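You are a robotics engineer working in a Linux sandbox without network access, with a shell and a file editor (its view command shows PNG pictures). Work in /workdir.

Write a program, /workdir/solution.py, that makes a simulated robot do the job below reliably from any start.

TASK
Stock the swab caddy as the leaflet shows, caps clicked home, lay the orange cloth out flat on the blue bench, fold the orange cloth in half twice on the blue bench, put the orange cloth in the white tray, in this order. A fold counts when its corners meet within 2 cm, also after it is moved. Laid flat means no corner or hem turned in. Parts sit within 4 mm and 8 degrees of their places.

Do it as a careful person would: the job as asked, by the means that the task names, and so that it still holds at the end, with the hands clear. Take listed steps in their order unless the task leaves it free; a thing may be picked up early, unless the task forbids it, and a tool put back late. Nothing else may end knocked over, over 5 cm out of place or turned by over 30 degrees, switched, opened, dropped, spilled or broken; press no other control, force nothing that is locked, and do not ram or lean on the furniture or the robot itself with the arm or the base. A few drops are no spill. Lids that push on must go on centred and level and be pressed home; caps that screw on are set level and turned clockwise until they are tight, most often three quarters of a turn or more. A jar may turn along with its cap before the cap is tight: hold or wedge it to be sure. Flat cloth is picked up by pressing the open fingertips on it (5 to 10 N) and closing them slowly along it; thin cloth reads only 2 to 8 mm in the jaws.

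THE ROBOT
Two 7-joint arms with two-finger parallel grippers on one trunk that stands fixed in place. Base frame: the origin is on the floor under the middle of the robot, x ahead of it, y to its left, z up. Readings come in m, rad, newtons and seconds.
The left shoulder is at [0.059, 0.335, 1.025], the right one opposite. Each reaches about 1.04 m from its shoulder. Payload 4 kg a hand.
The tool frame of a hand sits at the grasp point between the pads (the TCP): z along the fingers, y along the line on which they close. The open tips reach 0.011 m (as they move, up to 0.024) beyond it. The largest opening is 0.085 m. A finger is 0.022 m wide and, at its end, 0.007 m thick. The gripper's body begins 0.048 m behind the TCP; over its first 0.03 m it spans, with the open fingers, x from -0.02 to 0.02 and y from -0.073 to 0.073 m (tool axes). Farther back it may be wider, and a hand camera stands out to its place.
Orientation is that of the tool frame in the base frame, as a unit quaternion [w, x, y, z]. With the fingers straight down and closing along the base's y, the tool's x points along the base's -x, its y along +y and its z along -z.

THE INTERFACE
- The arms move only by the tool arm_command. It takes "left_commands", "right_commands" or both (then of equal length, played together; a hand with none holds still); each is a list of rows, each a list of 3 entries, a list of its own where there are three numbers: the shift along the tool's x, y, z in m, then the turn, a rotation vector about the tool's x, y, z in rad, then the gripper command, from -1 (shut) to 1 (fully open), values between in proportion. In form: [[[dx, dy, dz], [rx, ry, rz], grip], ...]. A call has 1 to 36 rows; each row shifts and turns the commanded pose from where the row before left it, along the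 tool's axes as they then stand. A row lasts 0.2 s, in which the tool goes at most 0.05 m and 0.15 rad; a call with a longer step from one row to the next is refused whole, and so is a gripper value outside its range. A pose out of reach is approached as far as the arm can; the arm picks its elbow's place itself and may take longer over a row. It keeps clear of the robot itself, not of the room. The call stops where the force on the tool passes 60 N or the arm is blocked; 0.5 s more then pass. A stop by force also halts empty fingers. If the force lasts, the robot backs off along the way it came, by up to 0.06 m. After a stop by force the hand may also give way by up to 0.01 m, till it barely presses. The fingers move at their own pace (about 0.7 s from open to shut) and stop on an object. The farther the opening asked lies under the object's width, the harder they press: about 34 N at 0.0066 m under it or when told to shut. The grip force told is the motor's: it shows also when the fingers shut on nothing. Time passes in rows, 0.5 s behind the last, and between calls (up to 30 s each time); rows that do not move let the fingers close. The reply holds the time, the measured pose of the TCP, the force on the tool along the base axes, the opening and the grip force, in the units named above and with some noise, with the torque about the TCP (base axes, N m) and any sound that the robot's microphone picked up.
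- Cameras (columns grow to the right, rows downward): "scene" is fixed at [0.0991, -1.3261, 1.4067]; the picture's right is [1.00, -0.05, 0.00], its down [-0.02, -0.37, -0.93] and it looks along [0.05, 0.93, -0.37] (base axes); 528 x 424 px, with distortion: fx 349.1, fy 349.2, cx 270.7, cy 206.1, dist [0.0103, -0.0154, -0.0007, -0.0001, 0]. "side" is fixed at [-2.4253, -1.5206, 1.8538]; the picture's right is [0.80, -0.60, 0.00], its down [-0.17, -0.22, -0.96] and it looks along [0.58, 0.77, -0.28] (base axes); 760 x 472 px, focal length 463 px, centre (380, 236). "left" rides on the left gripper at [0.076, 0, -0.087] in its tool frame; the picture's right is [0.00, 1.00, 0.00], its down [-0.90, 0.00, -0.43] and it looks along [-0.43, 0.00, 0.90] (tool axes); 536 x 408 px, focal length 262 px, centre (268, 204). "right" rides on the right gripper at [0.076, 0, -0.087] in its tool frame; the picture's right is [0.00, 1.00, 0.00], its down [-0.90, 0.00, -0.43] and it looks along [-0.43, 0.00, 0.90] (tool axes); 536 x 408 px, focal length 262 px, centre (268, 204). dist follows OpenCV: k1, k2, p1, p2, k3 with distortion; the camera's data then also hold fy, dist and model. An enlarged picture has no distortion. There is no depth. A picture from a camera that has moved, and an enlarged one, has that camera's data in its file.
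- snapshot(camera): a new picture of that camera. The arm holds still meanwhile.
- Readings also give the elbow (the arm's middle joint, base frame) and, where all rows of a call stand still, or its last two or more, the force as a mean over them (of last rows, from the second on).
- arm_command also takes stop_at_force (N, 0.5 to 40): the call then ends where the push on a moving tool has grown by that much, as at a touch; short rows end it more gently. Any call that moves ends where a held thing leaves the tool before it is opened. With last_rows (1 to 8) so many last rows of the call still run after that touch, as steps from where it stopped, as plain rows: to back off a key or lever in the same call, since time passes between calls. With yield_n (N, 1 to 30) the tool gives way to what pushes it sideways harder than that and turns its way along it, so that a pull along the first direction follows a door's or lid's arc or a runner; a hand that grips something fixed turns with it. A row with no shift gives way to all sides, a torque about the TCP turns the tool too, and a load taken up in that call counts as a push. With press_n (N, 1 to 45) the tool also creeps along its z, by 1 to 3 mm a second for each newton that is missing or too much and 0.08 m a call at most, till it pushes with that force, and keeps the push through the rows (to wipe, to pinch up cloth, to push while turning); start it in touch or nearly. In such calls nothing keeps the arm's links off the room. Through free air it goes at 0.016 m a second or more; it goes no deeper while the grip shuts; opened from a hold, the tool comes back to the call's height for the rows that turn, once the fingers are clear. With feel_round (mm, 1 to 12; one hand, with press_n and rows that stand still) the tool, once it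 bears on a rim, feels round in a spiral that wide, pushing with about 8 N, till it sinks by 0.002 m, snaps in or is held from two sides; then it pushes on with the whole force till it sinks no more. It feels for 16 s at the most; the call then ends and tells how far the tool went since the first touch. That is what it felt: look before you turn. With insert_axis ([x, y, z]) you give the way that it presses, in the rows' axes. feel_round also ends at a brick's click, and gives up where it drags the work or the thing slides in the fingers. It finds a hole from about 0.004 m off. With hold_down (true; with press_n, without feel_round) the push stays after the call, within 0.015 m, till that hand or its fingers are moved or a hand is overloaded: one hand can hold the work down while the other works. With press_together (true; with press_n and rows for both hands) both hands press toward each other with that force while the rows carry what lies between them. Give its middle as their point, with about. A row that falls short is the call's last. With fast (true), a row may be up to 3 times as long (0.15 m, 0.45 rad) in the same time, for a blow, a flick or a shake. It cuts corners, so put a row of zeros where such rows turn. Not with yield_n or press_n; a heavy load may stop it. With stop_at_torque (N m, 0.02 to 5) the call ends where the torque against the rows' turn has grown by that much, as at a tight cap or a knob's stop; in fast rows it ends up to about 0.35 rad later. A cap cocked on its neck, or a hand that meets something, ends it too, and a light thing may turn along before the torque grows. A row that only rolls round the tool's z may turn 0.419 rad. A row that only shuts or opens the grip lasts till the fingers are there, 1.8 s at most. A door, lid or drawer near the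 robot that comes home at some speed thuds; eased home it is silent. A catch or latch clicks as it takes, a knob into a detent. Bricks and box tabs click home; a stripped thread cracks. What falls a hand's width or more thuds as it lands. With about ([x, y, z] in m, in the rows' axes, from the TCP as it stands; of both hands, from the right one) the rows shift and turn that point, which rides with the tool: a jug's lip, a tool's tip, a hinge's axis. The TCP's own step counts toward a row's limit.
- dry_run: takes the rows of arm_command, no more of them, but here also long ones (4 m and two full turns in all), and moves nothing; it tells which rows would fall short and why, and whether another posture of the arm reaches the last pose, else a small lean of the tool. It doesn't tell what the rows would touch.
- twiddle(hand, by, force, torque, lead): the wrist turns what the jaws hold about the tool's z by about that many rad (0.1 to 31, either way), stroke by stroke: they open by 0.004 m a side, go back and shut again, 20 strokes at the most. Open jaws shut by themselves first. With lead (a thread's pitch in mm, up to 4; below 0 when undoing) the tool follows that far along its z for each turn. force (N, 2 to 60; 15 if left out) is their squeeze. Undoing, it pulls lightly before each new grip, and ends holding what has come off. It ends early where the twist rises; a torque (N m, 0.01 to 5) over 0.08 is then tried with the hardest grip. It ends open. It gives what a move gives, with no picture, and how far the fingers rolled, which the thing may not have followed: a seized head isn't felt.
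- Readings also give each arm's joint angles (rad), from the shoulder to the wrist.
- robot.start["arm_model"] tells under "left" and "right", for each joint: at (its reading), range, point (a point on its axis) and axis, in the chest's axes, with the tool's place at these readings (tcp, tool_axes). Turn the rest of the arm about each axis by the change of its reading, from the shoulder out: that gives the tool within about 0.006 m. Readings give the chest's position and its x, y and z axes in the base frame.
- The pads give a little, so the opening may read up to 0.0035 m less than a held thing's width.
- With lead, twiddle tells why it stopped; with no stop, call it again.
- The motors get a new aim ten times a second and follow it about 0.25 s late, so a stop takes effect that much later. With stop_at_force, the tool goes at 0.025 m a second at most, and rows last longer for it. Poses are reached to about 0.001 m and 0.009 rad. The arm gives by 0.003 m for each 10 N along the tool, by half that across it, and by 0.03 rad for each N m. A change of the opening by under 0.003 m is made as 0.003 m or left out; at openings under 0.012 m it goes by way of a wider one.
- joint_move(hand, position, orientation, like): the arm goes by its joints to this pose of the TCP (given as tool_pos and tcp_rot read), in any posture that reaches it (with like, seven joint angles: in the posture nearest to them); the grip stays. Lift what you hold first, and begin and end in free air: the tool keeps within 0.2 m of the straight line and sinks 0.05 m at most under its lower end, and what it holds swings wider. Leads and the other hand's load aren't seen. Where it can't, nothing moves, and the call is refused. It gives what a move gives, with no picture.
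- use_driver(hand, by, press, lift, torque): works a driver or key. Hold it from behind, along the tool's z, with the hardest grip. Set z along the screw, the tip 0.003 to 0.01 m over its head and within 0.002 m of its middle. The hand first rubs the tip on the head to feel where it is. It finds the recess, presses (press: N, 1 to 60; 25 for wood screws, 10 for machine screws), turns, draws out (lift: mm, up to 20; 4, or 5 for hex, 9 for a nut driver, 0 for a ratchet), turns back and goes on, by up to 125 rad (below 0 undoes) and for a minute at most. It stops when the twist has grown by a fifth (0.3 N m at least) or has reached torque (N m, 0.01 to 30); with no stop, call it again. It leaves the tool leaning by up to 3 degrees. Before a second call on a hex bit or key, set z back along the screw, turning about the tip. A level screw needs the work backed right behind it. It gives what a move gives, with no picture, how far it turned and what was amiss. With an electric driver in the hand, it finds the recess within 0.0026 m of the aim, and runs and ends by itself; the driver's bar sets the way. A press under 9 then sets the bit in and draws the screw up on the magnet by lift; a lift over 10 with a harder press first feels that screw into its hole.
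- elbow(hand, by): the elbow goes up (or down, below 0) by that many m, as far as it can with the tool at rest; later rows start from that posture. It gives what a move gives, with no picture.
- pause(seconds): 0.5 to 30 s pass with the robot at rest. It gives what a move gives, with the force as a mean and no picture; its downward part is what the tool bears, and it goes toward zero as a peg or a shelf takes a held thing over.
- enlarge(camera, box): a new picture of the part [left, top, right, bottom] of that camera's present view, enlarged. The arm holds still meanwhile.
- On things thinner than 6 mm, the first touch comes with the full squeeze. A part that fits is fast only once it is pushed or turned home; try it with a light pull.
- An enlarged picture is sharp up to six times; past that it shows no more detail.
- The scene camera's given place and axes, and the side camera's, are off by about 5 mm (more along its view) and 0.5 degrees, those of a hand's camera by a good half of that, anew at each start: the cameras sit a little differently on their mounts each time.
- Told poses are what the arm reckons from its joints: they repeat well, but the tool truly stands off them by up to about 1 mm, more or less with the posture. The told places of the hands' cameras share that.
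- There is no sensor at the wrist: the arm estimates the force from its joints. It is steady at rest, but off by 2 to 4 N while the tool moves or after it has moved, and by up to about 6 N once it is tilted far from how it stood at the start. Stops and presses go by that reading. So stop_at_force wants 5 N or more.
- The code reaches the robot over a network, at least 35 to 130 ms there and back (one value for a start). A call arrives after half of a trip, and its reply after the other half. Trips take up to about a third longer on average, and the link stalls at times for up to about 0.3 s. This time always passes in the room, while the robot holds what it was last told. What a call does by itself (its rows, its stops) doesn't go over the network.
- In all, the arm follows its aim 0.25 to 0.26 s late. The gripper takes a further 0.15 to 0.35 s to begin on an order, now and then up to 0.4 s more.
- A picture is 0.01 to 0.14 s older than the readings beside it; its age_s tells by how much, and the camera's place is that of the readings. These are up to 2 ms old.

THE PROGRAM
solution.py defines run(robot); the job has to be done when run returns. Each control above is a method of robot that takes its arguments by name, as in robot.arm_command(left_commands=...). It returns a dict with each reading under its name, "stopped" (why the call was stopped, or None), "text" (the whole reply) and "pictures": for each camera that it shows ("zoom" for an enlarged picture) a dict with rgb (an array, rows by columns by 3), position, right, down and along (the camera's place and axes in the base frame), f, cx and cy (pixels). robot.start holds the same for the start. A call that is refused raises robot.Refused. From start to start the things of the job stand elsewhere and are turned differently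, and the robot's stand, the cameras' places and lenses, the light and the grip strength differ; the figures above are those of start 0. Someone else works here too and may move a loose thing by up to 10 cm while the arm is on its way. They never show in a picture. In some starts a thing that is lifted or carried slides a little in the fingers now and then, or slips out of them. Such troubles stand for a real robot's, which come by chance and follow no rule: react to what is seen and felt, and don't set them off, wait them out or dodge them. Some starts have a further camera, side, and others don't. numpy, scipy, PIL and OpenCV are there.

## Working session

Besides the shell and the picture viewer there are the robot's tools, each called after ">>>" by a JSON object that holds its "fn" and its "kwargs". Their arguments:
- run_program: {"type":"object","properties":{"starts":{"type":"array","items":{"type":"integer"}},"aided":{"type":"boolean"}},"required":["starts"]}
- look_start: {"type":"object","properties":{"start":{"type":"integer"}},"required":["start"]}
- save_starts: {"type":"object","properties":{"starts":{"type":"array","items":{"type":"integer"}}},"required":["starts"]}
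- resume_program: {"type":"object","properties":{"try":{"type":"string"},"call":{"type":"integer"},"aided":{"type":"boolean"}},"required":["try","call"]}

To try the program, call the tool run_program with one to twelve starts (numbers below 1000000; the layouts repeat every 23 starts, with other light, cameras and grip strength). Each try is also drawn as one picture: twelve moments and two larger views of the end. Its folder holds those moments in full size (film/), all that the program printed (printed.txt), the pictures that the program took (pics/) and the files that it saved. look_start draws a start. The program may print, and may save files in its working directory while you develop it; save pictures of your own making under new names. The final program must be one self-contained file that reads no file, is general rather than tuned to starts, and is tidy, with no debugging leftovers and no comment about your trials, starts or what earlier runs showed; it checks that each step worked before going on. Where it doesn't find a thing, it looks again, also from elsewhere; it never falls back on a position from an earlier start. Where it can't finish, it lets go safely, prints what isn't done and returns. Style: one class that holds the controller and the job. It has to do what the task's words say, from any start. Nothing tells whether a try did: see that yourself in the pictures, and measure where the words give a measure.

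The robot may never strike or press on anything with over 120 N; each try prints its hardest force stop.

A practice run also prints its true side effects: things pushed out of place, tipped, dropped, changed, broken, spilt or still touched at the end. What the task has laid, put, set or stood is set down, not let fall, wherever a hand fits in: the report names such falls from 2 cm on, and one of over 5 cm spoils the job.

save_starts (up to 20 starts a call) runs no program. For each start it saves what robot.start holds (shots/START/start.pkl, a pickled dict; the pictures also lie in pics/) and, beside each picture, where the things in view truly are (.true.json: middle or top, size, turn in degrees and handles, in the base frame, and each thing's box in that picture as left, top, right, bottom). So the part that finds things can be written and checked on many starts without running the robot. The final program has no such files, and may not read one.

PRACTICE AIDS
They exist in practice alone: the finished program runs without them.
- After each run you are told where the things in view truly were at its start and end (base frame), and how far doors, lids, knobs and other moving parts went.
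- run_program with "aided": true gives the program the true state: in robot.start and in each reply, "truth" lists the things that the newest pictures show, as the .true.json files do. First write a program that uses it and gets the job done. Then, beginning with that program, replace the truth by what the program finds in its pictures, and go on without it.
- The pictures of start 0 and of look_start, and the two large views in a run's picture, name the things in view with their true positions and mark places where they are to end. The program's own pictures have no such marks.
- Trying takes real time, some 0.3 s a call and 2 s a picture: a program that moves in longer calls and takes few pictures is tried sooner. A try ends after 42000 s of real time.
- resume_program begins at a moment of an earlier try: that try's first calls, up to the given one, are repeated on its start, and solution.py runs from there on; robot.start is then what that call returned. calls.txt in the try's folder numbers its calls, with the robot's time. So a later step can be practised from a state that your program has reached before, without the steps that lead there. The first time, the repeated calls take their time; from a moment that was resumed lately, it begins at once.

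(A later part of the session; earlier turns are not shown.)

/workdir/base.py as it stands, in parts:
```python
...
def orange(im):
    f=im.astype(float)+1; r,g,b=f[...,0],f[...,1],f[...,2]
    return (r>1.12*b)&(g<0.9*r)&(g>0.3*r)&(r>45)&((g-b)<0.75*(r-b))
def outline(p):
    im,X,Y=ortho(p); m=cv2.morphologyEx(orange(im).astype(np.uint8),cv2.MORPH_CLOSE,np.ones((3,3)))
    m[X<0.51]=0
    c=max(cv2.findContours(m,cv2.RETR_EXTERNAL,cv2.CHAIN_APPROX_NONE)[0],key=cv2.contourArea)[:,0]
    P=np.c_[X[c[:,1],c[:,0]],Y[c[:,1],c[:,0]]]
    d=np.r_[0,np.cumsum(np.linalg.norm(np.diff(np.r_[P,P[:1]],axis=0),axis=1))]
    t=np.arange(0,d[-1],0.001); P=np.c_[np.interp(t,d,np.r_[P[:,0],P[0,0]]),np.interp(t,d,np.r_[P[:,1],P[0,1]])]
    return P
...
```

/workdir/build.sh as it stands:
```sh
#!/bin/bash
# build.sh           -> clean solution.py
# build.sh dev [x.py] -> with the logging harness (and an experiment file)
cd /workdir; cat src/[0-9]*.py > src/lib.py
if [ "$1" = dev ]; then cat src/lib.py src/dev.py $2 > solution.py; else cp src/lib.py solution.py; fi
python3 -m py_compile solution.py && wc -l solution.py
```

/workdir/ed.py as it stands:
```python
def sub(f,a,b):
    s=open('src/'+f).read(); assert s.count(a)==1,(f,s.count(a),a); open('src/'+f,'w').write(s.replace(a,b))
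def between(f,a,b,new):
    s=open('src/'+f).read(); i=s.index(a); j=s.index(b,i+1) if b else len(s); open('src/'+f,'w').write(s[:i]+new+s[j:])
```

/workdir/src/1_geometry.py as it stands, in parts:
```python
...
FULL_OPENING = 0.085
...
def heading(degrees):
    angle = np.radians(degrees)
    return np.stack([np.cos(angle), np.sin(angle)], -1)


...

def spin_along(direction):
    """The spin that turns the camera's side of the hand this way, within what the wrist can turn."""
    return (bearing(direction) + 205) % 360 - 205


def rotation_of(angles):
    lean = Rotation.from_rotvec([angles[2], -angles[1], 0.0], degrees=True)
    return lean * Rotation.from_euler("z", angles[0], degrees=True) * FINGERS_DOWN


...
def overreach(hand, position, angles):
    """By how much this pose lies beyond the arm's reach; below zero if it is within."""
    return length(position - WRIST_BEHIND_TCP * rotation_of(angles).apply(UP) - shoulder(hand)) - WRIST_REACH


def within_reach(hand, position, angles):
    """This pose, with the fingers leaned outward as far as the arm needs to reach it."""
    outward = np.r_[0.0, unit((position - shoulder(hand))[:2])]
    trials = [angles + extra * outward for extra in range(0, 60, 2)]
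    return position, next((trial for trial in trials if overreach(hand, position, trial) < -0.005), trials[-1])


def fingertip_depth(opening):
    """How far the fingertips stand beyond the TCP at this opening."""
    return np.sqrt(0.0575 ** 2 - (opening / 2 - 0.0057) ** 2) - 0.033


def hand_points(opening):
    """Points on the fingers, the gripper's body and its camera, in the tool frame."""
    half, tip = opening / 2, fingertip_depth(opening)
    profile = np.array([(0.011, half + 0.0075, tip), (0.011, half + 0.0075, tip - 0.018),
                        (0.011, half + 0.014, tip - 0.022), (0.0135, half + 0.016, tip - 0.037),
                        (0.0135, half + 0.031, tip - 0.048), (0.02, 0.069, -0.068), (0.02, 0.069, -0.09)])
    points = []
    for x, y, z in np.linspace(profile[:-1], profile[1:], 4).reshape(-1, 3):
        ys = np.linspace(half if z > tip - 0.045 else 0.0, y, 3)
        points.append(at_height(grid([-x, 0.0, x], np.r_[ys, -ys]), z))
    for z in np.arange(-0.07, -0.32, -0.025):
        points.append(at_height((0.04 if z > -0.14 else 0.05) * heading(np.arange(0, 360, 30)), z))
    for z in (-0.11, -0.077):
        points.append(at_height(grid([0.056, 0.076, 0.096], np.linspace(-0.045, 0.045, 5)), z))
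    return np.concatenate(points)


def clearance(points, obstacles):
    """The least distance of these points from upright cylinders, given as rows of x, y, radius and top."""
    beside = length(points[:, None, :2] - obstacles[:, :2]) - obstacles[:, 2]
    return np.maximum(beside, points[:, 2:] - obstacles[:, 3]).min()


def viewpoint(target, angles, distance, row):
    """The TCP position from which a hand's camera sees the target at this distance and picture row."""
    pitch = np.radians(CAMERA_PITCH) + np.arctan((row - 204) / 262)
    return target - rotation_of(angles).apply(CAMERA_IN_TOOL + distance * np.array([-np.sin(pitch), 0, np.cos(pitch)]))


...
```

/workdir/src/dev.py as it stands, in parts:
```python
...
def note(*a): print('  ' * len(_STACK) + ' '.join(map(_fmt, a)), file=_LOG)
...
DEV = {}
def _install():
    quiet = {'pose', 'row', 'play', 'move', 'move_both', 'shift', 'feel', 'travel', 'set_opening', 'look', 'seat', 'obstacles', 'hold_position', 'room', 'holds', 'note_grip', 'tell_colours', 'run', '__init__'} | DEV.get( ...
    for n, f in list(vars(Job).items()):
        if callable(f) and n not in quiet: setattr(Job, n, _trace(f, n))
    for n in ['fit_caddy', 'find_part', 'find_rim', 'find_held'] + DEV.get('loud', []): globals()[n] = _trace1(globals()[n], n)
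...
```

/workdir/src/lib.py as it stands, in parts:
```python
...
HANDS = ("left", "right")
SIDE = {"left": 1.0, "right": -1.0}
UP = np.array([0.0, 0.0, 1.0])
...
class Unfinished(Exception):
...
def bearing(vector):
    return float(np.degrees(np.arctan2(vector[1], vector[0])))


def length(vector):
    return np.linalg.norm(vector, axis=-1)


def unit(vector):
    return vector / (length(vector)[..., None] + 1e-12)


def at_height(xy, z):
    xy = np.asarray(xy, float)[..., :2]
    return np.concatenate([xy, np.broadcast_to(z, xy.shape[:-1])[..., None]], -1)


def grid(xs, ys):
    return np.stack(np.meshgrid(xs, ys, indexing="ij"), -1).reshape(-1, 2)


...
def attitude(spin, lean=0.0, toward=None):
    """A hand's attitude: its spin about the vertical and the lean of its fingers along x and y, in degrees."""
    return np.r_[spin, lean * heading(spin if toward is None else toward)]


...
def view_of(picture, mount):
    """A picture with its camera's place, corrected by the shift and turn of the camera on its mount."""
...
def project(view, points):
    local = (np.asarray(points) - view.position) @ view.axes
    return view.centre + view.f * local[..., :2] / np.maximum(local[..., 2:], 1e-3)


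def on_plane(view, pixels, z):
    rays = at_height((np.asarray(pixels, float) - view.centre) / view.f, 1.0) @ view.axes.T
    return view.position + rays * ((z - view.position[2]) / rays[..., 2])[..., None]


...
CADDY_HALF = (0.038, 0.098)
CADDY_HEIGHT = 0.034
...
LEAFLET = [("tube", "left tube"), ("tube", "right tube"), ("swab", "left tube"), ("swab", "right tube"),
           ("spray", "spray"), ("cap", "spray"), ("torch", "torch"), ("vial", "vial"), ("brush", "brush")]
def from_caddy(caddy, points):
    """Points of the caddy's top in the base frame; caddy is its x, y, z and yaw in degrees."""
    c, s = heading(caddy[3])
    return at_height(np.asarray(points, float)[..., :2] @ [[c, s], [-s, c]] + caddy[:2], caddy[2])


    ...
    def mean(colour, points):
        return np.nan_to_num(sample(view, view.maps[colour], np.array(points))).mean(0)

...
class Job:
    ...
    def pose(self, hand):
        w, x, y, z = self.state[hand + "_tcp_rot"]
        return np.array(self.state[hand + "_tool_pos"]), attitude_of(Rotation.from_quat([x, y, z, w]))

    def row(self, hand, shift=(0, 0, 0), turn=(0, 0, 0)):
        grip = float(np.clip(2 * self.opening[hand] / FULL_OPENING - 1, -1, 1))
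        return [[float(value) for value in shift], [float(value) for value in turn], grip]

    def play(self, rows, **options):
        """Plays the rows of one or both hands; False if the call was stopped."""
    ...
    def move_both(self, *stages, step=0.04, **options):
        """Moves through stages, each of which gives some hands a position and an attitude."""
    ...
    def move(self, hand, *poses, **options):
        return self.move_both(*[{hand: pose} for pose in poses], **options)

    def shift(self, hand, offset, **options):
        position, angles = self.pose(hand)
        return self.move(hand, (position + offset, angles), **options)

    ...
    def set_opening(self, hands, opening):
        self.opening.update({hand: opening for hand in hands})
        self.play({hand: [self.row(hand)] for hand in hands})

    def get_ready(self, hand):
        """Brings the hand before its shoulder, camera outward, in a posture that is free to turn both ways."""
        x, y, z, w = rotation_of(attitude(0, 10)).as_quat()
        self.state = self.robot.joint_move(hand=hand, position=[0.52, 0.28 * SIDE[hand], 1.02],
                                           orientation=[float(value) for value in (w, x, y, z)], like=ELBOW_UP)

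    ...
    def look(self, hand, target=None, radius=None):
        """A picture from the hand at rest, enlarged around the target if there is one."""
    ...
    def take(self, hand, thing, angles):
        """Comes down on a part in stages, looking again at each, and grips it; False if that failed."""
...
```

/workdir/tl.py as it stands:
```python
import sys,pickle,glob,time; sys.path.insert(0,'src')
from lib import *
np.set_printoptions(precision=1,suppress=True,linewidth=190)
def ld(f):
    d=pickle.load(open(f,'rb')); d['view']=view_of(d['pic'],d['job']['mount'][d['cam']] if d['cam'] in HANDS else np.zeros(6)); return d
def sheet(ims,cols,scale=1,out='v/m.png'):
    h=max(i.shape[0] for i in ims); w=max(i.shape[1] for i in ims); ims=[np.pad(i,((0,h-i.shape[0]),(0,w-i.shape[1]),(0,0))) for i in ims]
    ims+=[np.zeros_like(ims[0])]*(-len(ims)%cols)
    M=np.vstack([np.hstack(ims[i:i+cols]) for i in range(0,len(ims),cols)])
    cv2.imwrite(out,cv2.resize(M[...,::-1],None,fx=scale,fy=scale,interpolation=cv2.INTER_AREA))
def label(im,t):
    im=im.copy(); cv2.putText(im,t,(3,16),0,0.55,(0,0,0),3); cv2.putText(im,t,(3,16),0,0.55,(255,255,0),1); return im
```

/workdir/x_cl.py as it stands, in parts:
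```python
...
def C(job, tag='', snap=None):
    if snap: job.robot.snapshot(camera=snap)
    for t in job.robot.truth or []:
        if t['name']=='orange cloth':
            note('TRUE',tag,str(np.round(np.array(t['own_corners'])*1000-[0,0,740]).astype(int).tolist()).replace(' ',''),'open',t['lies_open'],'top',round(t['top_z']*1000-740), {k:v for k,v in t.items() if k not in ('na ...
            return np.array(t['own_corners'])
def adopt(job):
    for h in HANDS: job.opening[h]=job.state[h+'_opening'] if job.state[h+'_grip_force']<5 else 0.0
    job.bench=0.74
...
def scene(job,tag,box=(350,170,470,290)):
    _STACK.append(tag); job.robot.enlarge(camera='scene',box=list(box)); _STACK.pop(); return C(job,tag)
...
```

```bash
cd /workdir; cat > t.py <<'E'
from tl import *
import base
for f in ['runs/026_start0/0093_g.pkl','runs/026_start0/0073_a.pkl','runs/028_start0/0091_z.pkl']:
    d=ld(f); v=d['view']; m=base.orange(v.rgb).astype(np.uint8)
    c=max(cv2.findContours(m,cv2.RETR_EXTERNAL,cv2.CHAIN_APPROX_NONE)[0],key=cv2.contourArea)[:,0]
    P=on_plane(v,c+0.5,0.742)[:,:2].astype(np.float32); print(cv2.minAreaRect(P*1000),cv2.contourArea(P), v.position)
    print([t['own_corners'] for t in d['truth'] if 'own_corners' in t])
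E
python3 t.py; grep "#8[0-9]" runs/028_start0/log.txt | grep -v pic | cut -c1-160
```

```text
((680.9434814453125, 18.40478515625), (302.2363586425781, 302.6513366699219), 1.906151294708252) 0.0875150128520097 [ 0.6717 -0.0201  1.1535]
[[[0.539, -0.134, 0.747], [0.822, -0.114, 0.741], [0.82, 0.161, 0.744], [0.531, 0.152, 0.755]]]
((705.8307495117188, -9.915771484375), (291.7262878417969, 302.25360107421875), 3.1233420372009277) 0.08370492972464778 [ 0.6718 -0.0213  1.153 ]
[[[0.572, -0.164, 0.747], [0.85, -0.135, 0.741], [0.842, 0.139, 0.743], [0.564, 0.113, 0.759]]]
((643.010009765625, -4.501068115234375), (308.6005859375, 159.08262634277344), 85.29405975341797) 0.0463260516938683 [ 0.6686 -0.02    1.1537]
[[[0.571, -0.146, 0.741], [0.563, -0.127, 0.754], [0.577, 0.138, 0.754], [0.601, 0.147, 0.751]]]
#83 t175.6 l [0.7179, 0.1208, 0.8705] F[1.2, -2.1, 0.4] op 0.0016 r [0.6952, -0.1329, 0.8718] F[1.9, 1.1, -0.4] op 0.0023  
#85 t178.8 l [0.5891, 0.1404, 0.7635] F[2.5, -7.2, 0.2] op 0.0016 r [0.5676, -0.1314, 0.7622] F[1.4, 8.0, 2.1] op 0.0023  
#87 t181.2 l [0.5896, 0.1394, 0.7662] F[3.4, 0.3, 3.8] op 0.0196 r [0.5676, -0.1309, 0.7647] F[1.3, -1.0, 2.7] op 0.0208  
#88 t183.6 l [0.5692, 0.1682, 0.7878] F[3.8, 1.0, -0.2] op 0.0196 r [0.5465, -0.1587, 0.7867] F[1.9, -0.6, -1.9] op 0.0212  
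#89 t189.2 l [0.5201, 0.2997, 1.0007] F[0.5, -1.0, 0.6] op 0.0848 r [0.6178, -0.019, 1.0511] F[0.1, -1.2, -0.3] op 0.0852  
```

```bash
cd /workdir; cat > src/3_cloth.py <<'E'

# ---------------------------------------------------------------- the cloth and the tray

CLOTH_SIDE = 0.3
OUTLINE_STEP = 0.002


def orange_mask(rgb):
    r, g, b = np.moveaxis(cv2.GaussianBlur(np.float32(rgb), (0, 0), 0.8) + 1, -1, 0)
    return (r > 1.25 * b) & (r > 50) & (g - b > 0.12 * (r - b)) & ((g - b < 0.78 * (r - b)) | (r > 245))
E
./build.sh >/dev/null; cat > t.py <<'E'
from tl import *
import json
ims=[]
for s in range(23):
    for cam in ('right','left'):
        T=json.load(open(f'shots/{s}/pics/000_{cam}.true.json'))['things']; c=[t for t in T if t['name']=='orange cloth']
        if c and s%2==0:
            im=cv2.imread(f'shots/{s}/pics/000_{cam}.png')[...,::-1].copy(); m=orange_mask(im)
            b=c[0]['box']; px=im[b[1]:b[3],b[0]:b[2]][m[b[1]:b[3],b[0]:b[2]]].astype(float)
            if len(px)>50: print(s,cam,np.median(px,0),(np.percentile((px[:,1]-px[:,2])/(px[:,0]-px[:,2]),[2,50,98])*100))
            cv2.drawContours(im,cv2.findContours(np.uint8(m),cv2.RETR_LIST,cv2.CHAIN_APPROX_NONE)[0],-1,(255,0,255),1); ims.append(label(im,f'{s}{cam}')); break
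for f in ['runs/028_start0/0095_s.pkl','runs/028_start0/0099_s.pkl','runs/030_start0/0116_p.pkl','runs/025_start0/0091_h.pkl']:
    im=ld(f)['view'].rgb.copy(); m=orange_mask(im);cv2.drawContours(im,cv2.findContours(np.uint8(m),cv2.RETR_LIST,cv2.CHAIN_APPROX_NONE)[0],-1,(255,0,255),1); ims.append(im)
sheet(ims,4,0.75)
E
python3 t.py
```

```text
0 right [235. 158.  85.] [27.8 46.8 53.4]
2 right [229. 154.  89.] [24.1 44.  53.6]
4 right [213. 146.  90.] [22.7 44.  53.8]
6 right [240. 162.  86.] [29.6 47.9 53.8]
8 right [236. 161.  89.] [23.6 46.9 52.8]
10 right [237. 164.  93.] [25.  47.4 53.6]
12 right [207. 127.  70.] [21.1 40.7 46.2]
14 right [254. 186. 107.] [27.  54.4 73.3]
16 right [224. 148.  80.] [23.2 45.3 51.2]
18 right [237. 153.  83.] [23.1 44.2 54.8]
20 right [200. 132.  72.] [25.5 45.2 51.7]
22 right [188. 127.  73.] [22.  43.6 52.2]
```

View /workdir/v/m.png

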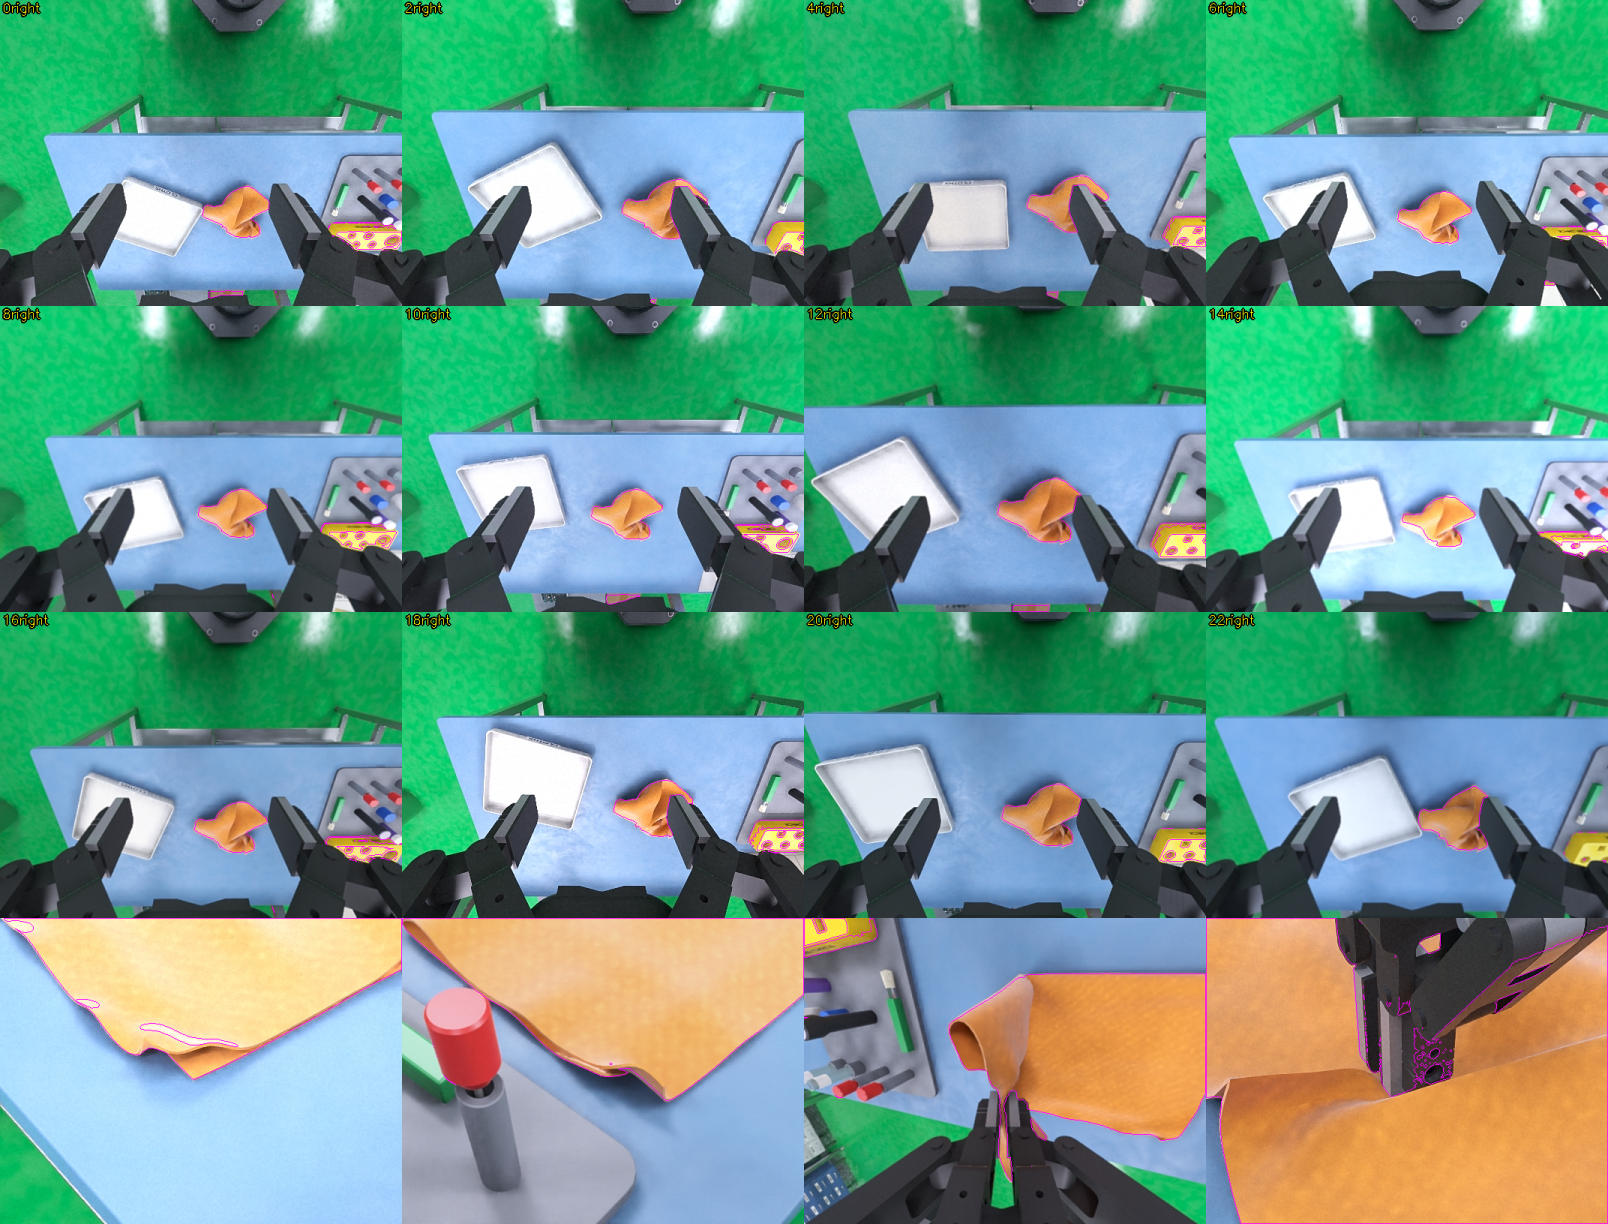

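```bash
cd /workdir; cat > src/3_cloth.py <<'E'

# ---------------------------------------------------------------- the cloth and the tray

CLOTH_SIDE = 0.3
OUTLINE_STEP = 0.002


def cross(a, b):
    return a[..., 0] * b[..., 1] - a[..., 1] * b[..., 0]


def orange_mask(rgb):
    r, g, b = np.moveaxis(cv2.GaussianBlur(np.float32(rgb), (0, 0), 0.8) + 1, -1, 0)
    return (r > 1.25 * b) & (r > 80) & (g - b > 0.12 * (r - b)) & ((g - b < 0.7 * (r - b)) | (r > 245))


def outline_of(view, mask, z):
    """The outline of the mask's largest patch on this plane, anticlockwise in even steps, or None."""
    contours = cv2.findContours(cv2.morphologyEx(np.uint8(mask), cv2.MORPH_OPEN, np.ones((2, 2))),
                                cv2.RETR_EXTERNAL, cv2.CHAIN_APPROX_NONE)[0]
    contour = max(contours, key=cv2.contourArea, default=[])
    if len(contour) < 60:
        return None
    points = on_plane(view, ndimage.gaussian_filter1d(contour[:, 0] + 0.0, 1.0, axis=0, mode="wrap"), z)[:, :2]
    points = points if area_of(points) > 0 else points[::-1]
    run = np.r_[0.0, np.cumsum(length(np.roll(points, -1, 0) - points))]
    steps = np.arange(0.0, run[-1], OUTLINE_STEP)
    return np.stack([np.interp(steps, run[:-1], points[:, axis], period=run[-1]) for axis in (0, 1)], -1)


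def area_of(outline):
    return cross(outline, np.roll(outline, -1, 0)).sum() / 2


def find_corners(outline):
    """The outline's outward corners: tip, inward direction, angle, bluntness and the straight edge to each side."""
    ahead, behind = (unit(np.roll(outline, -steps, 0) - outline) for steps in (10, -10))
    angles = np.degrees(np.arctan2(cross(ahead, behind), (ahead * behind).sum(1))) % 360
    corners = []
    for index in np.flatnonzero((angles == ndimage.minimum_filter1d(angles, 21, mode="wrap")) & (angles < 140)):
        edges = [np.take(outline, index + way * np.arange(4, 160), 0, mode="wrap") for way in (1, -1)]
        ways = [unit(edge[9:18].mean(0) - edge[:9].mean(0)) for edge in edges]
        starts = [edge[:18].mean(0) for edge in edges]
        meeting = starts[0] + ways[0] * cross(starts[1] - starts[0], ways[1]) / (cross(*ways) + 1e-9)
        corners.append(SimpleNamespace(
            index=index, tip=outline[index], inward=unit(ways[0] + ways[1]), runs=[straight_run(edge) for edge in edges],
            angle=np.degrees(np.arctan2(cross(*ways), ways[0] @ ways[1])), blunt=length(outline - meeting).min()))
    return corners


def straight_run(edge):
    """How far these outline points stay near a straight line."""
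    for count in range(len(edge), 3, -2):
        if np.abs(cross(edge[:count] - edge[0], unit(edge[count - 1] - edge[0]))).max() < 0.002 + count * 0.00005:
            return length(edge[count - 1] - edge[0]) + 4 * OUTLINE_STEP
    return 0.0
E
./build.sh >/dev/null; cat >> tl.py <<'E'
def hide_caddy(v,m,caddy=np.array([.81,.29,.782,0])):
    pts=np.concatenate([from_caddy(caddy,grid([-.045,.045],[-.105,.105]))+dz*UP for dz in (0.005,-0.036)]); m=np.uint8(m)
    cv2.fillConvexPoly(m,cv2.convexHull(np.int32(project(v,pts))),0); return m
def draw_corners(v,o,cs,z=0.742,truth=None):
    im=v.rgb.copy(); cv2.polylines(im,[np.int32(project(v,at_height(o,z)))],True,(255,0,255),1)
    for c in cs:
        p=np.int32(project(v,at_height(c.tip,z))); cv2.line(im,p,np.int32(project(v,at_height(c.tip+0.02*c.inward,z))),(0,0,255),1)
        cv2.putText(im,'%.0f b%.1f r%.0f,%.0f'%(c.angle,c.blunt*1000,c.runs[0]*100,c.runs[1]*100),p+[-50,-4],0,0.45,(0,0,0),1)
    for t in truth or []:
        for k,q in enumerate(t.get('own_corners',[])):
            p=np.int32(project(v,q)); cv2.circle(im,p,3,(255,0,0),-1); cv2.putText(im,str(k),p+[4,12],0,0.45,(200,0,0),1)
    return im
E
cat > t.py <<'E'
from tl import *
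ims=[]
for f in ['004_start0/a1','004_start0/a0','008_start0/a0','008_start0/a5','006_start0/l0','011_start0/a7']:
    p,r=pickle.load(open('runs/'+f+'.pkl','rb')) if not isinstance(pickle.load(open('runs/'+f+'.pkl','rb')),dict) else (pickle.load(open('runs/'+f+'.pkl','rb')),{})
    v=view_of(p,np.zeros(6)); o=outline_of(v,hide_caddy(v,orange_mask(v.rgb)),0.742); cs=find_corners(o)
    if 'a1' in f: print([(c.tip*1000,bearing(c.inward)) for c in cs])
    ims.append(label(draw_corners(v,o,cs,truth=r.get('truth')),'%.2f'%(area_of(o)/.09)))
sheet(ims,3,1)
E
python3 t.py
```

```text
[(array([783.3,  -6.4]), -71.19545231010686), (array([719.6,  21.9]), -104.95254709136553), (array([637. , -67.5]), -3.7288774398003306), (array([ 714.1, -179.5]), 68.6170748396349), (array([ 745.3, -178.6]), 120.64637245764969), (array([ 801. , -118.6]), 143.2353756375532), (array([821.8, -67.4]), 167.91160051275287), (array([823.4, -33.3]), -151.62216662421258)]
```

View /workdir/v/m.png

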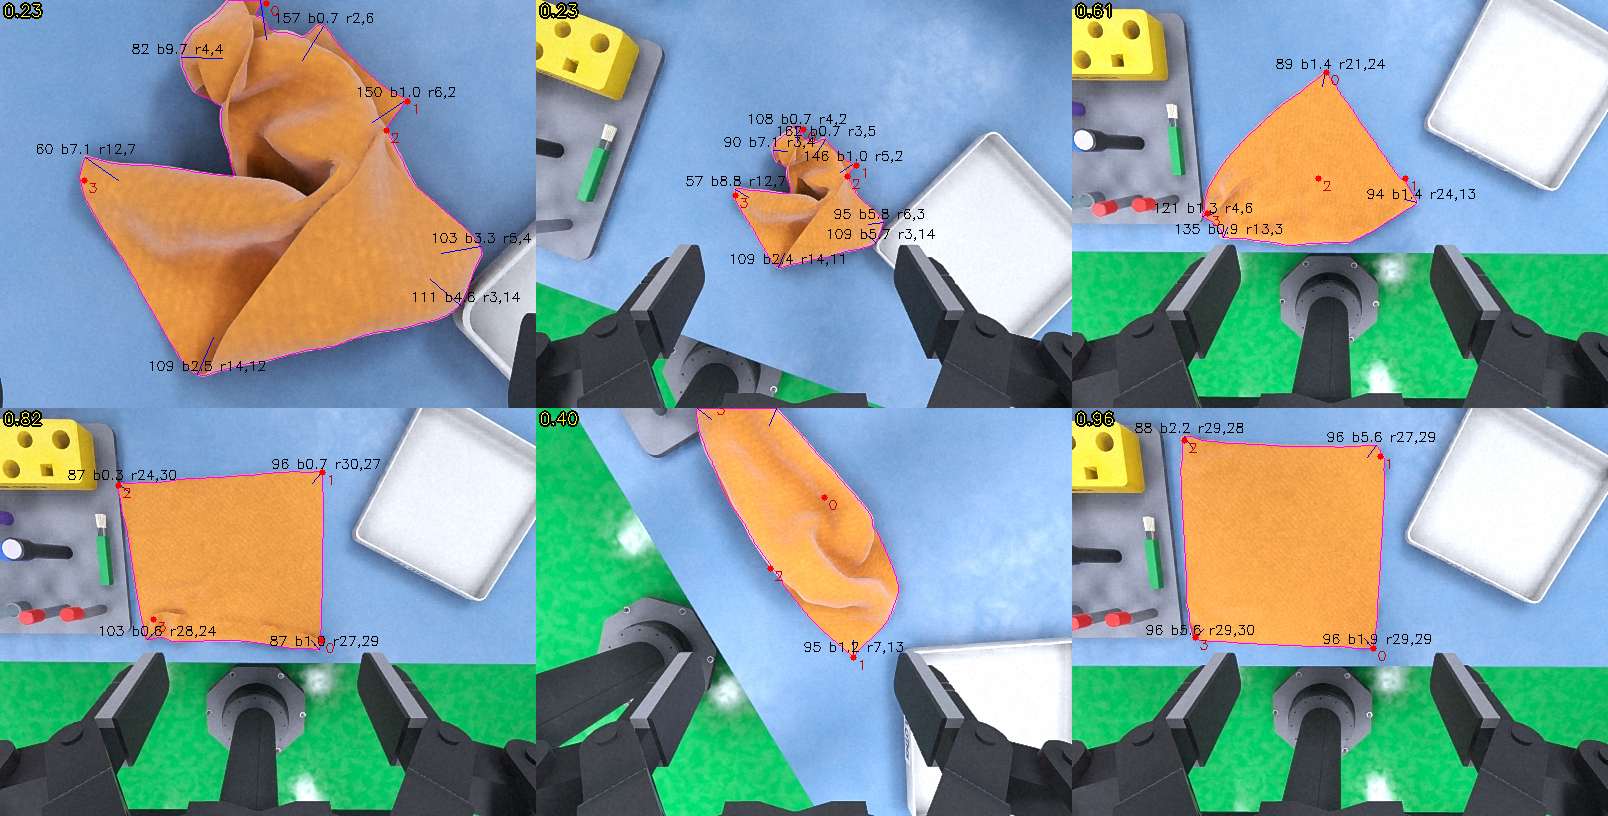

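```bash
cd /workdir; cat kin.py | head -50; python3 - <<'E'
import pickle
s=pickle.load(open('/workdir/shots/0/start.pkl','rb'))
for h in ('left','right'): print(h,[(j['range']) for j in s['arm_model'][h]['joints']] if 'joints' in s['arm_model'][h] else s['arm_model'][h])
E
cat > x1.py <<'E'
def rows_to(job,*stages):
    out=[]; play=job.play; job.play=lambda rows,**k: out.append(rows)
    job.move_both(*stages,step=0.5); del job.play
    return {h+'_commands':r[:36] for h,r in out[0].items()}
def dry(job,tag,*stages):
    try:
        r=job.robot._r.dry_run(**rows_to(job,*stages)); note('NOTE',tag,[k for k in r if k not in('text','pictures')],r['text'][:330].replace('\n',' | '))
    except job.robot.Refused as e: note('NOTE',tag,'refused',str(e))
def main(job):
    adopt(job); job.opening.update(left=0.036,right=0.036)
    job.move_both({h:([0.58,0.2*SIDE[h],0.95],attitude(0,0)) for h in HANDS})
    for g in (0.16,0.13,0.10,0.06):
        dry(job,'out%.2f'%g,{h:([0.56,g/2*SIDE[h],0.8],attitude(45*SIDE[h],0)) for h in HANDS})
    dry(job,'in',{h:([0.56,0.13/2*SIDE[h],0.8],attitude(-90*SIDE[h],0)) for h in HANDS})
    dry(job,'same',{h:([0.56,0.13/2*SIDE[h],0.8],attitude(-90,0)) for h in HANDS})
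    dry(job,'135',{h:([0.69,0.13/2*SIDE[h],0.8],attitude(135*SIDE[h],0)) for h in HANDS})
    dry(job,'far',{h:([0.89,0.13/2*SIDE[h],0.8],attitude(0,0)) for h in HANDS})
    for g,sp,x in ((0.13,45,0.56),(0.13,90,0.62),(0.13,120,0.69),(0.13,135,0.69),(0.11,90,0.69),(0.27,135,0.69)):
        job.move_both({h:([x,g/2*SIDE[h],0.86],attitude(sp*SIDE[h],0)) for h in HANDS})
        note('NOTE',g,sp,[job.pose(h) for h in HANDS],[np.round(job.state[h+'_joint angles'],2) for h in HANDS],[k+str(v)[:90] for k,v in job.state.items() if 'reach' in k or 'allow' in k])
DEV.update(main=main,first=64)
E
./build.sh dev "x_cl.py x1.py"
```

```text
import numpy as np,pickle
from scipy.spatial.transform import Rotation as Rot
from scipy.optimize import least_squares
from base import *
d=pickle.load(open('/workdir/shots/0/start.pkl','rb'))
M=d['arm_model']; C=np.array(d['chest position'])
def fk(h,q,pts=False):
    m=M[h]; R=np.eye(3); t=np.zeros(3); P=[]
    for i in range(7):
        a=np.array(m['axis'][i]); a/=np.linalg.norm(a); p=np.array(m['point'][i])
        P.append(R@p+t+C)
        Ri=Rot.from_rotvec(a*(q[i]-m['at'][i])).as_matrix()
        t=R@(p-Ri@p)+t; R=R@Ri
    pos=R@np.array(m['tcp'])+t+C; Rt=R@np.array(m['tool_axes']).T
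    return (pos,Rt,P) if pts else (pos,Rt)
def ik(h,p,R,q0=None):
    m=M[h]; rg=np.array(m['range']); q0=np.array(m['at'] if q0 is None else q0)
    def f(q):
        a,b=fk(h,q); return np.r_[a-p,0.3*Rot.from_matrix(b@R.as_matrix().T).as_rotvec(),0.001*(q-q0)]
    r=least_squares(f,np.clip(q0,rg[:,0]+1e-3,rg[:,1]-1e-3),bounds=(rg[:,0],rg[:,1]))
    return r.x,np.linalg.norm(r.fun[:6])
if __name__=='__main__':
    p,R,P=fk('left',M['left']['at'],True); print(p,R,[np.linalg.norm(P[i+1]-P[i]) for i in range(6)],np.linalg.norm(p-P[5]),P[1])
left {'at': [-0.13422, 0.4955, -0.73199, 1.3371, 0.32673, 1.4303, 2.55918], 'range': [[-3.05433, 3.05433], [-2.19911, 2.19911], [-3.05433, 3.05433], [0.03491, 2.53073], [-3.05433, 3.05433], [-2.04204, 2.04204], [-3.05433, 3.05433]], 'point': [[0.06, 0.33, -0.1284], [0.0593, 0.3353, 0.0], [0.1576, 0.355, 0.1851], [0.2536, 0.3632, 0.3722], [0.4229, 0.2445, 0.345], [0.5104, 0.1867, 0.3301], [0.5103, 0.1866, 0.1626]], 'axis': [[0.0, 0.0, -1.0], [-0.1338, 0.991, 0.0], [0.4712, 0.0636, 0.8797], [0.4831, 0.8159, -0.3178], [0.827, -0.5444, -0.1404], [0.5498, 0.8353, 0.0], [-0.0002, 0.0001, -1.0]], 'slides': [False, False, False, False, False, False, False], 'tcp': [0.5102, 0.1866, 0.0206], 'tool_axes': [[-1.0, -0.0004, 0.0002], [-0.0004, 1.0, 0.0001], [-0.0002, 0.0001, -1.0]]}
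right {'at': [-0.35675, 0.33004, -1.02713, 1.48615, 0.28222, 1.48301, 2.46999], 'range': [[-3.05433, 3.05433], [-2.19911, 2.19911], [-3.05433, 3.05433], [0.03491, 2.53073], [-3.05433, 3.05433], [-2.04204, 2.04204], [-3.05433, 3.05433]], 'point': [[0.06, -0.33, -0.1284], [0.0581, -0.335, 0.0], [0.1198, -0.3648, 0.199], [0.18, -0.3837, 0.3998], [0.3389, -0.2498, 0.3834], [0.4215, -0.184, 0.3742], [0.4215, -0.1838, 0.2068]], 'axis': [[0.0, 0.0, 1.0], [0.3492, 0.9371, 0.0], [-0.3037, 0.1132, -0.946], [-0.5781, 0.7674, 0.2774], [-0.7803, -0.6193, 0.0871], [-0.6216, 0.7833, -0.0001], [-0.0005, -0.0003, 1.0]], 'slides': [False, False, False, False, False, False, False], 'tcp': [0.4215, -0.1838, 0.0647], 'tool_axes': [[-1.0, 0.0008, -0.0005], [0.0008, 1.0, 0.0003], [0.0005, 0.0003, -1.0]]}
1093 solution.py
```

>>> {"fn": "resume_program", "kwargs": {"try": "011_start0", "call": 64, "aided": true}}

```text
start 0: the program ran to its end; ended at 164 s after 15 calls; force stops 0; side effects: none; picture: runs/031_start0/film.png
truly, at the start (base frame, m): alcohol spray middle [0.685, 0.375, 0.799], turned -90.0 degrees; swab tube middle [0.6, 0.375, 0.785], turned -90.0 degrees; swab tube middle [0.6, 0.325, 0.785], turned -90.0 degrees; inspection torch middle [0.685, 0.25, 0.79], turned -90.0 degrees; die brush middle [0.689, 0.19, 0.754], turned -90.0 degrees; test strip vial middle [0.733, 0.33, 0.776], turned -90.0 degrees; spray cap middle [0.685, 0.312, 0.762], turned -90.0 degrees; test swab middle [0.599, 0.258, 0.786], turned -90.0 degrees; test swab middle [0.602, 0.204, 0.786], turned -90.0 degrees; orange cloth middle [0.745, -0.081, 0.76], its own corners [[0.823, -0.037, 0.741], [0.801, -0.12, 0.741], [0.777, -0.109, 0.786], [0.709, 0.019, 0.741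]], 24% lying open; blue bench top [0.81, 0.05, 0.74], turned -90.0 degrees; white tray top [0.756, -0.316, 0.744], turned -116.0 degrees; caddy board middle [0.71, 0.29, 0.769], turned -90.0 degrees; swab caddy middle [0.81, 0.29, 0.765], turned -90.0 degrees
truly, at the end (base frame, m): alcohol spray middle [0.685, 0.375, 0.799], turned -90.0 degrees; swab tube middle [0.6, 0.375, 0.785], turned -90.0 degrees; swab tube middle [0.6, 0.325, 0.785], turned -90.0 degrees; inspection torch middle [0.685, 0.25, 0.79], turned -90.0 degrees; die brush middle [0.689, 0.19, 0.754], turned -90.0 degrees; test strip vial middle [0.733, 0.33, 0.776], turned -90.0 degrees; spray cap middle [0.685, 0.312, 0.762], turned -90.0 degrees; test swab middle [0.6, 0.258, 0.786], turned -90.0 degrees; test swab middle [0.602, 0.204, 0.786], turned -90.0 degrees; orange cloth middle [0.694, 0.005, 0.742], its own corners [[0.544, -0.133, 0.747], [0.826, -0.137, 0.741], [0.846, 0.139, 0.743], [0.566, 0.143, 0.759]], 97% lying open; blue bench top [0.81, 0.05, 0.74], turned -90.0 degrees; white tray top [0.756, -0.316, 0.744], turned -116.0 degrees; caddy board middle [0.71, 0.29, 0.769], turned -90.0 degrees; swab caddy middle [0.81, 0.29, 0.765], turned -90.0 degrees; cloth tray middle [0.756, -0.316, 0.752], turned -116.0 degrees; pink mailer middle [0.785, 0.137, 0.501], turned -90.0 degrees
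```

```bash
cd /workdir; grep -E "NOTE|Error|STOP" runs/031*/log.txt | sed -E 's/  +/ /g' | cut -c1-620
```

```text
NOTE out0.16 (stopped, every row is in reach, truth) every row is in reach
NOTE out0.13 (stopped, every row is in reach, truth) every row is in reach
NOTE out0.10 (stopped, every row is in reach, truth) every row is in reach
NOTE out0.06 (stopped, left hand would fall short, right hand would fall short, truth) left hand would fall short: row 7 (row 7: the arm would meet the other arm; short by 0.023 m and 0.087 rad; another posture of the arm reaches the last pose) | right hand would fall short: row 7 (row 7: the arm would meet the other arm; short by 0.023 m and 0.087 rad; another posture of the arm reaches the last pose)
NOTE in (stopped, every row is in reach, truth) every row is in reach
NOTE same (stopped, every row is in reach, truth) every row is in reach
NOTE 135 (stopped, every row is in reach, truth) every row is in reach
NOTE far (stopped, left hand would fall short, right hand would fall short, truth) left hand would fall short: row 1 (row 1: joint 4 at its end (1 is at the shoulder); short by 0.166 m and 0.0 rad; no clear posture reaches the last pose from here) | right hand would fall short: row 1 (row 1: joint 4 at its end (1 is at the shoulder); short by 0.164 m and 0.017 rad; no clear posture reaches the last pose from her
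NOTE 0.13 45 (([0.5599 0.0656 0.861 ], [44.9224 -0.1059 -0.0438]), ([ 0.5605 -0.0647 0.8597], [-45.134 -0.3873 -0.3351])) ([ 0.38 0.78 -0.19 1.32 0.15 1.06 -1.38], [ 0.38 0.79 -0.2 1.3 0.16 1.07 -1.39]) (left joints allow a turn about the tool's z of[5.061, -2.443], right joints allow a turn about the tool's z of[2.443, -5.061])
NOTE 0.13 90 (([0.6197 0.0648 0.8601], [89.919 -0.081 -0.0809]), ([ 0.6194 -0.0648 0.8593], [-90. 0. 0.1621])) ([ 0.45 0.9 0.02 1.06 -0.02 1.18 -2. ], [ 0.44 0.89 0.01 1.07 -0.01 1.18 -2. ]) (left joints allow a turn about the tool's z of[5.585, -1.396], right joints allow a turn about the tool's z of[1.396, -5.585])
NOTE 0.13 120 (([0.6905 0.0657 0.8586], [120.0978 0. 0. ]), ([ 0.69 -0.0658 0.8601], [-119.9985 0. 0. ])) ([ 0.44 1.09 0.14 0.65 -0.13 1.41 -2.44], [ 0.43 1.09 0.14 0.65 -0.12 1.41 -2.44]) (left joints allow a turn about the tool's z of[5.76, -0.698], right joints allow a turn about the tool's z of[0.698, -5.76])
NOTE 0.13 135 (([0.6901 0.0641 0.8618], [135.1836 0.4054 0.0809]), ([ 0.6899 -0.0644 0.8604], [-134.866 0.1058 0.0439])) ([ 0.45 1.08 0.19 0.65 -0.17 1.41 -2.7 ], [ 0.45 1.09 0.18 0.65 -0.16 1.41 -2.69]) (left joints allow a turn about the tool's z of[6.109, -0.349], right joints allow a turn about the tool's z of[0.349, -6.109])
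NOTE 0.11 90 (([0.6896 0.0556 0.8599], [89.8379 -0.3246 -0.3237]), ([ 0.6904 -0.0551 0.8593], [-90.1621 -0.0809 0.0812])) ([ 0.42 1.1 0.07 0.61 -0.07 1.44 -1.95], [ 0.42 1.11 0.06 0.6 -0.06 1.43 -1.96]) (left joints allow a turn about the tool's z of[5.236, -1.222], right joints allow a turn about the tool's z of[1.222, -5.236])
NOTE 0.27 135 (([0.69 0.1344 0.8599], [135.0776 -0.1059 0.0438]), ([ 0.689 -0.1356 0.8606], [-135.0776 0.1935 -0.168 ])) ([ 0.36 1.01 0.18 0.82 -0.15 1.32 -2.59], [ 0.36 1. 0.17 0.84 -0.15 1.31 -2.59]) (left joints allow a turn about the tool's z of[6.109, -0.524], right joints allow a turn about the tool's z of[0.524, -6.109])
```

```bash
cd /workdir; python3 - <<'E'
from ed import *
sub('1_geometry.py','''def spin_along(direction):
    """The spin that turns the camera's side of the hand this way, within what the wrist can turn."""
    return (bearing(direction) + 205) % 360 - 205
''','''def spin_along(direction, hand="left"):
    """The spin that turns the camera's side of the hand this way, within what the wrist can turn."""
    return SIDE[hand] * ((SIDE[hand] * bearing(direction) + 205) % 360 - 205)


def turned(vector, degrees):
    c, s = heading(degrees)
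    return np.asarray(vector)[..., :2] @ [[c, s], [-s, c]]


def angle_between(first, second):
    return (bearing(second) - bearing(first) + 180) % 360 - 180
''')
sub('1_geometry.py','''def hand_points(opening):''','''def fingertips_at(spot, angles):
    """The pose in which the lowest edge of the shut fingertips lies on this spot."""
    rotation = rotation_of(angles)
    edge = -0.011 * np.clip(10 * rotation.apply([1.0, 0.0, 0.0])[2], -1, 1)
    return spot - rotation.apply([edge, 0.0, fingertip_depth(0.0)]), angles


def hand_points(opening):''')
sub('3_cloth.py','OUTLINE_STEP = 0.002\n','OUTLINE_STEP = 0.002\nPINCH_OPENING = 0.036\nPINCH_INSET = 0.01\nPINCH_FORCE = 7\n')
E
cat > src/6_cloth.py <<'E'

    # ------------------------------------------------------------ seeing the cloth

    def cloth_mask(self, view):
        """The cloth's pixels, without the caddy whose yellow is near its colour."""
        mask = np.uint8(orange_mask(view.rgb))
        block = from_caddy(self.caddy, grid([-1, 1], [-1, 1]) * np.add(CADDY_HALF, 0.006))
        cv2.fillConvexPoly(mask, cv2.convexHull(np.int32(project(view, np.r_[block, block - CADDY_HEIGHT * UP]))), 0)
        return mask

    def cloth_outline(self, view):
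        return outline_of(view, self.cloth_mask(view), self.bench + 0.002)

    def raise_hands(self):
        poses = {hand: self.pose(hand) for hand in HANDS}
        self.move_both({hand: within_reach(hand, at_height(position, max(position[2], self.bench + 0.19)), angles)
                        for hand, (position, angles) in poses.items()})

    def see_cloth(self):
        """The cloth's outline, seen from above with the hands clear of it."""
        self.raise_hands()
        self.opening.update(left=FULL_OPENING, right=FULL_OPENING)
        self.move_both({"left": ([0.5, 0.3, 1.0], attitude(0, 10)),
                        "right": ([0.6, -0.03, self.bench + 0.37], attitude(0, 15))})
        return self.cloth_outline(self.look("right"))

    # ------------------------------------------------------------ pinching the cloth

    def pinch_angles(self, hand, corner, outward):
        """The attitude for closing the fingers along a corner's middle line, or None if none is free."""
        spin = spin_along(turned(corner.inward, 90 * SIDE[hand] * (1 if outward else -1)), hand)
        spot, obstacles = at_height(corner.tip + PINCH_INSET * corner.inward, self.bench), self.obstacles()[1:]
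        for lean in sorted(range(-35, 36, 5), key=abs):
            position, angles = fingertips_at(spot, attitude(spin, lean))
            if (-178 < SIDE[hand] * spin < 150 and overreach(hand, position + 0.03 * UP, angles) < -0.005 and
                    clearance(rotation_of(angles).apply(hand_points(PINCH_OPENING)) + position, obstacles) > 0.004):
                return angles
        return None

    def sight_corner(self, hand, corner, angles):
        """A corner seen again from close above, or None if it is no longer there."""
        target = at_height(corner.tip, self.bench)
        self.move(hand, within_reach(hand, viewpoint(target, angles, 0.21, 135), angles))
        outline = self.cloth_outline(self.look(hand, target, 0.08))
        found = [other for other in ([] if outline is None else find_corners(outline))
                 if length(other.tip - corner.tip) < 0.04 and other.inward @ corner.inward > 0.7]
        return min(found, key=lambda other: length(other.tip - corner.tip), default=None)

    def pinch(self, hand, corner, angles):
        """Presses the open fingertips on a corner and shuts them along the cloth; False if they hold nothing."""
        self.opening[hand] = PINCH_OPENING
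        corner = self.sight_corner(hand, corner, angles)
        if corner is None:
            return False
        position, _ = fingertips_at(at_height(corner.tip + PINCH_INSET * corner.inward, self.bench), angles)
        self.move(hand, (position + 0.04 * UP, angles), (position + 0.003 * UP, angles), step=0.02)
        rows = [self.row(hand)] * 2
        inward = rotation_of(angles).inv().apply(at_height(corner.inward, 0.0))
        for self.opening[hand] in np.linspace(PINCH_OPENING, 0.0, 10)[1:]:
            rows.append(self.row(hand, inward * PINCH_OPENING / 18 * FOLLOW))
        if not self.play({hand: rows + [self.row(hand)] * 2}, press_n=PINCH_FORCE):
            self.set_opening([hand], 0.0)
        return self.has_cloth(hand)

    def has_cloth(self, hand):
        return self.opening[hand] == 0 and self.state[hand + "_opening"] > 0.0007
E
cat >> x_cl.py <<'E'
FOLLOW=1
def pretend(job,stocked=True):
    job.bench=0.74; job.caddy=np.array([.81,.29,.782,0.]); job.stocked=list(LEAFLET) if stocked else []; job.holders=[(np.array([-0.21,-0.086]),0.076),(np.array([-0.21,-0.032]),0.076)]
def tips(job,h):
    p,a=job.pose(h); return p+fingertip_depth(0)*rotation_of(a).apply(UP)
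def nearest(cs,xy): return min(cs,key=lambda c:length(c.tip-np.array(xy)))
def pinch_pair(job,A,B,outward):
    P={'left':A,'right':B}; an={h:job.pinch_angles(h,P[h],outward) for h in HANDS}; note('NOTE angles',an)
    job.move_both({h:(at_height(P[h].tip,0.95)+[-0.03,0.12*SIDE[h],0],an[h]) for h in HANDS})
    for h in ('right','left'):
        if not job.pinch(h,P[h],an[h]): note('NOTE missed',h); return False
        C(job,'pinched',h); other=P['left' if h=='right' else 'right'].tip
        job.shift(h,at_height(0.006*unit(other-P[h].tip),0.008))
    return True
def lay_pair(job,chord,outward,xe=0.825,sweep=0,yc=0.0,hang=0.33,wipe=0.0):
    sp={h:90*SIDE[h]*(1 if outward else -1) for h in HANDS}
    def both(x,z,lean,extra=0,half=None): return {h:fingertips_at(np.array([x,yc+SIDE[h]*(half or chord/2),0.74+z]),attitude(sp[h]+extra*SIDE[h],lean,0)) for h in HANDS}
    job.move_both({h:within_reach(h,job.pose(h)[0]+0.1*UP,job.pose(h)[1]) for h in HANDS},both(0.6,hang,10,half=chord/2-0.005),step=0.025)
    scene(job,'hang',(330,120,480,270))
    job.move_both(both(0.6,hang,10,half=chord/2+0.03),step=0.001,stop_at_force=5)
    chord=tips(job,'left')[1]-tips(job,'right')[1]-0.004; note('NOTE chord',chord)
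    job.move_both(both(0.5,hang,5),both(0.53,hang-0.02,5),step=0.015); scene(job,'hang',(330,120,480,270))
    job.move_both(both(xe-0.02,0.03,22,sweep),both(xe,0.008,25,sweep),step=0.02); scene(job,'down')
    job.set_opening(HANDS,0.025)
    job.move_both(both(xe+wipe,0.01,28,sweep),both(xe+wipe,0.06,30,sweep),step=0.015)
def seen(job):
    o=job.see_cloth(); C(job,'seen'); cs=find_corners(o); note('NOTE area',area_of(o)/0.09); return o,cs
E
cat > x1.py <<'E'
def main(job):
    pretend(job,False)
    for h in HANDS: job.get_ready(h)
    o,cs=seen(job); A,B=nearest(cs,(0.72,0.02)),nearest(cs,(0.637,-0.067))
    if pinch_pair(job,A,B,True): lay_pair(job,length(A.tip-B.tip)-0.01,True,hang=0.35)
    seen(job)
DEV.update(main=main)
E
cat > sh.py <<'E'
import sys; from tl import *
run=sys.argv[1]; cols=int(sys.argv[2]); sc=float(sys.argv[3]); fs=sorted(glob.glob(f'runs/{run}*/*.pkl'))
if len(sys.argv)>4: fs=[f for f in fs if int(sys.argv[4])<=int(f.split('/')[-1][:4])<=int(sys.argv[5])]
if len(sys.argv)>6: fs=[f for f in fs if any(k in f.split('/')[-1] for k in sys.argv[6].split(','))]
ims=[]
for f in fs:
    d=ld(f); v=d['view']; im=v.rgb
    if 'see_cloth' in f or 'sight_corner' in f:
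        o=outline_of(v,hide_caddy(v,orange_mask(v.rgb)),0.742)
        if o is not None: im=draw_corners(v,o,find_corners(o),truth=d['truth'])
    ims.append(label(im,f.split('_start')[1][:-4]))
sheet(ims,cols,sc)
E
sed -i "s/'note_grip', 'tell_colours'/'note_grip', 'tell_colours', 'cloth_mask', 'cloth_outline', 'has_cloth', 'raise_hands', 'pinch_angles'/" src/dev.py
./build.sh dev "x_cl.py x1.py"
```

```text
1191 solution.py
```

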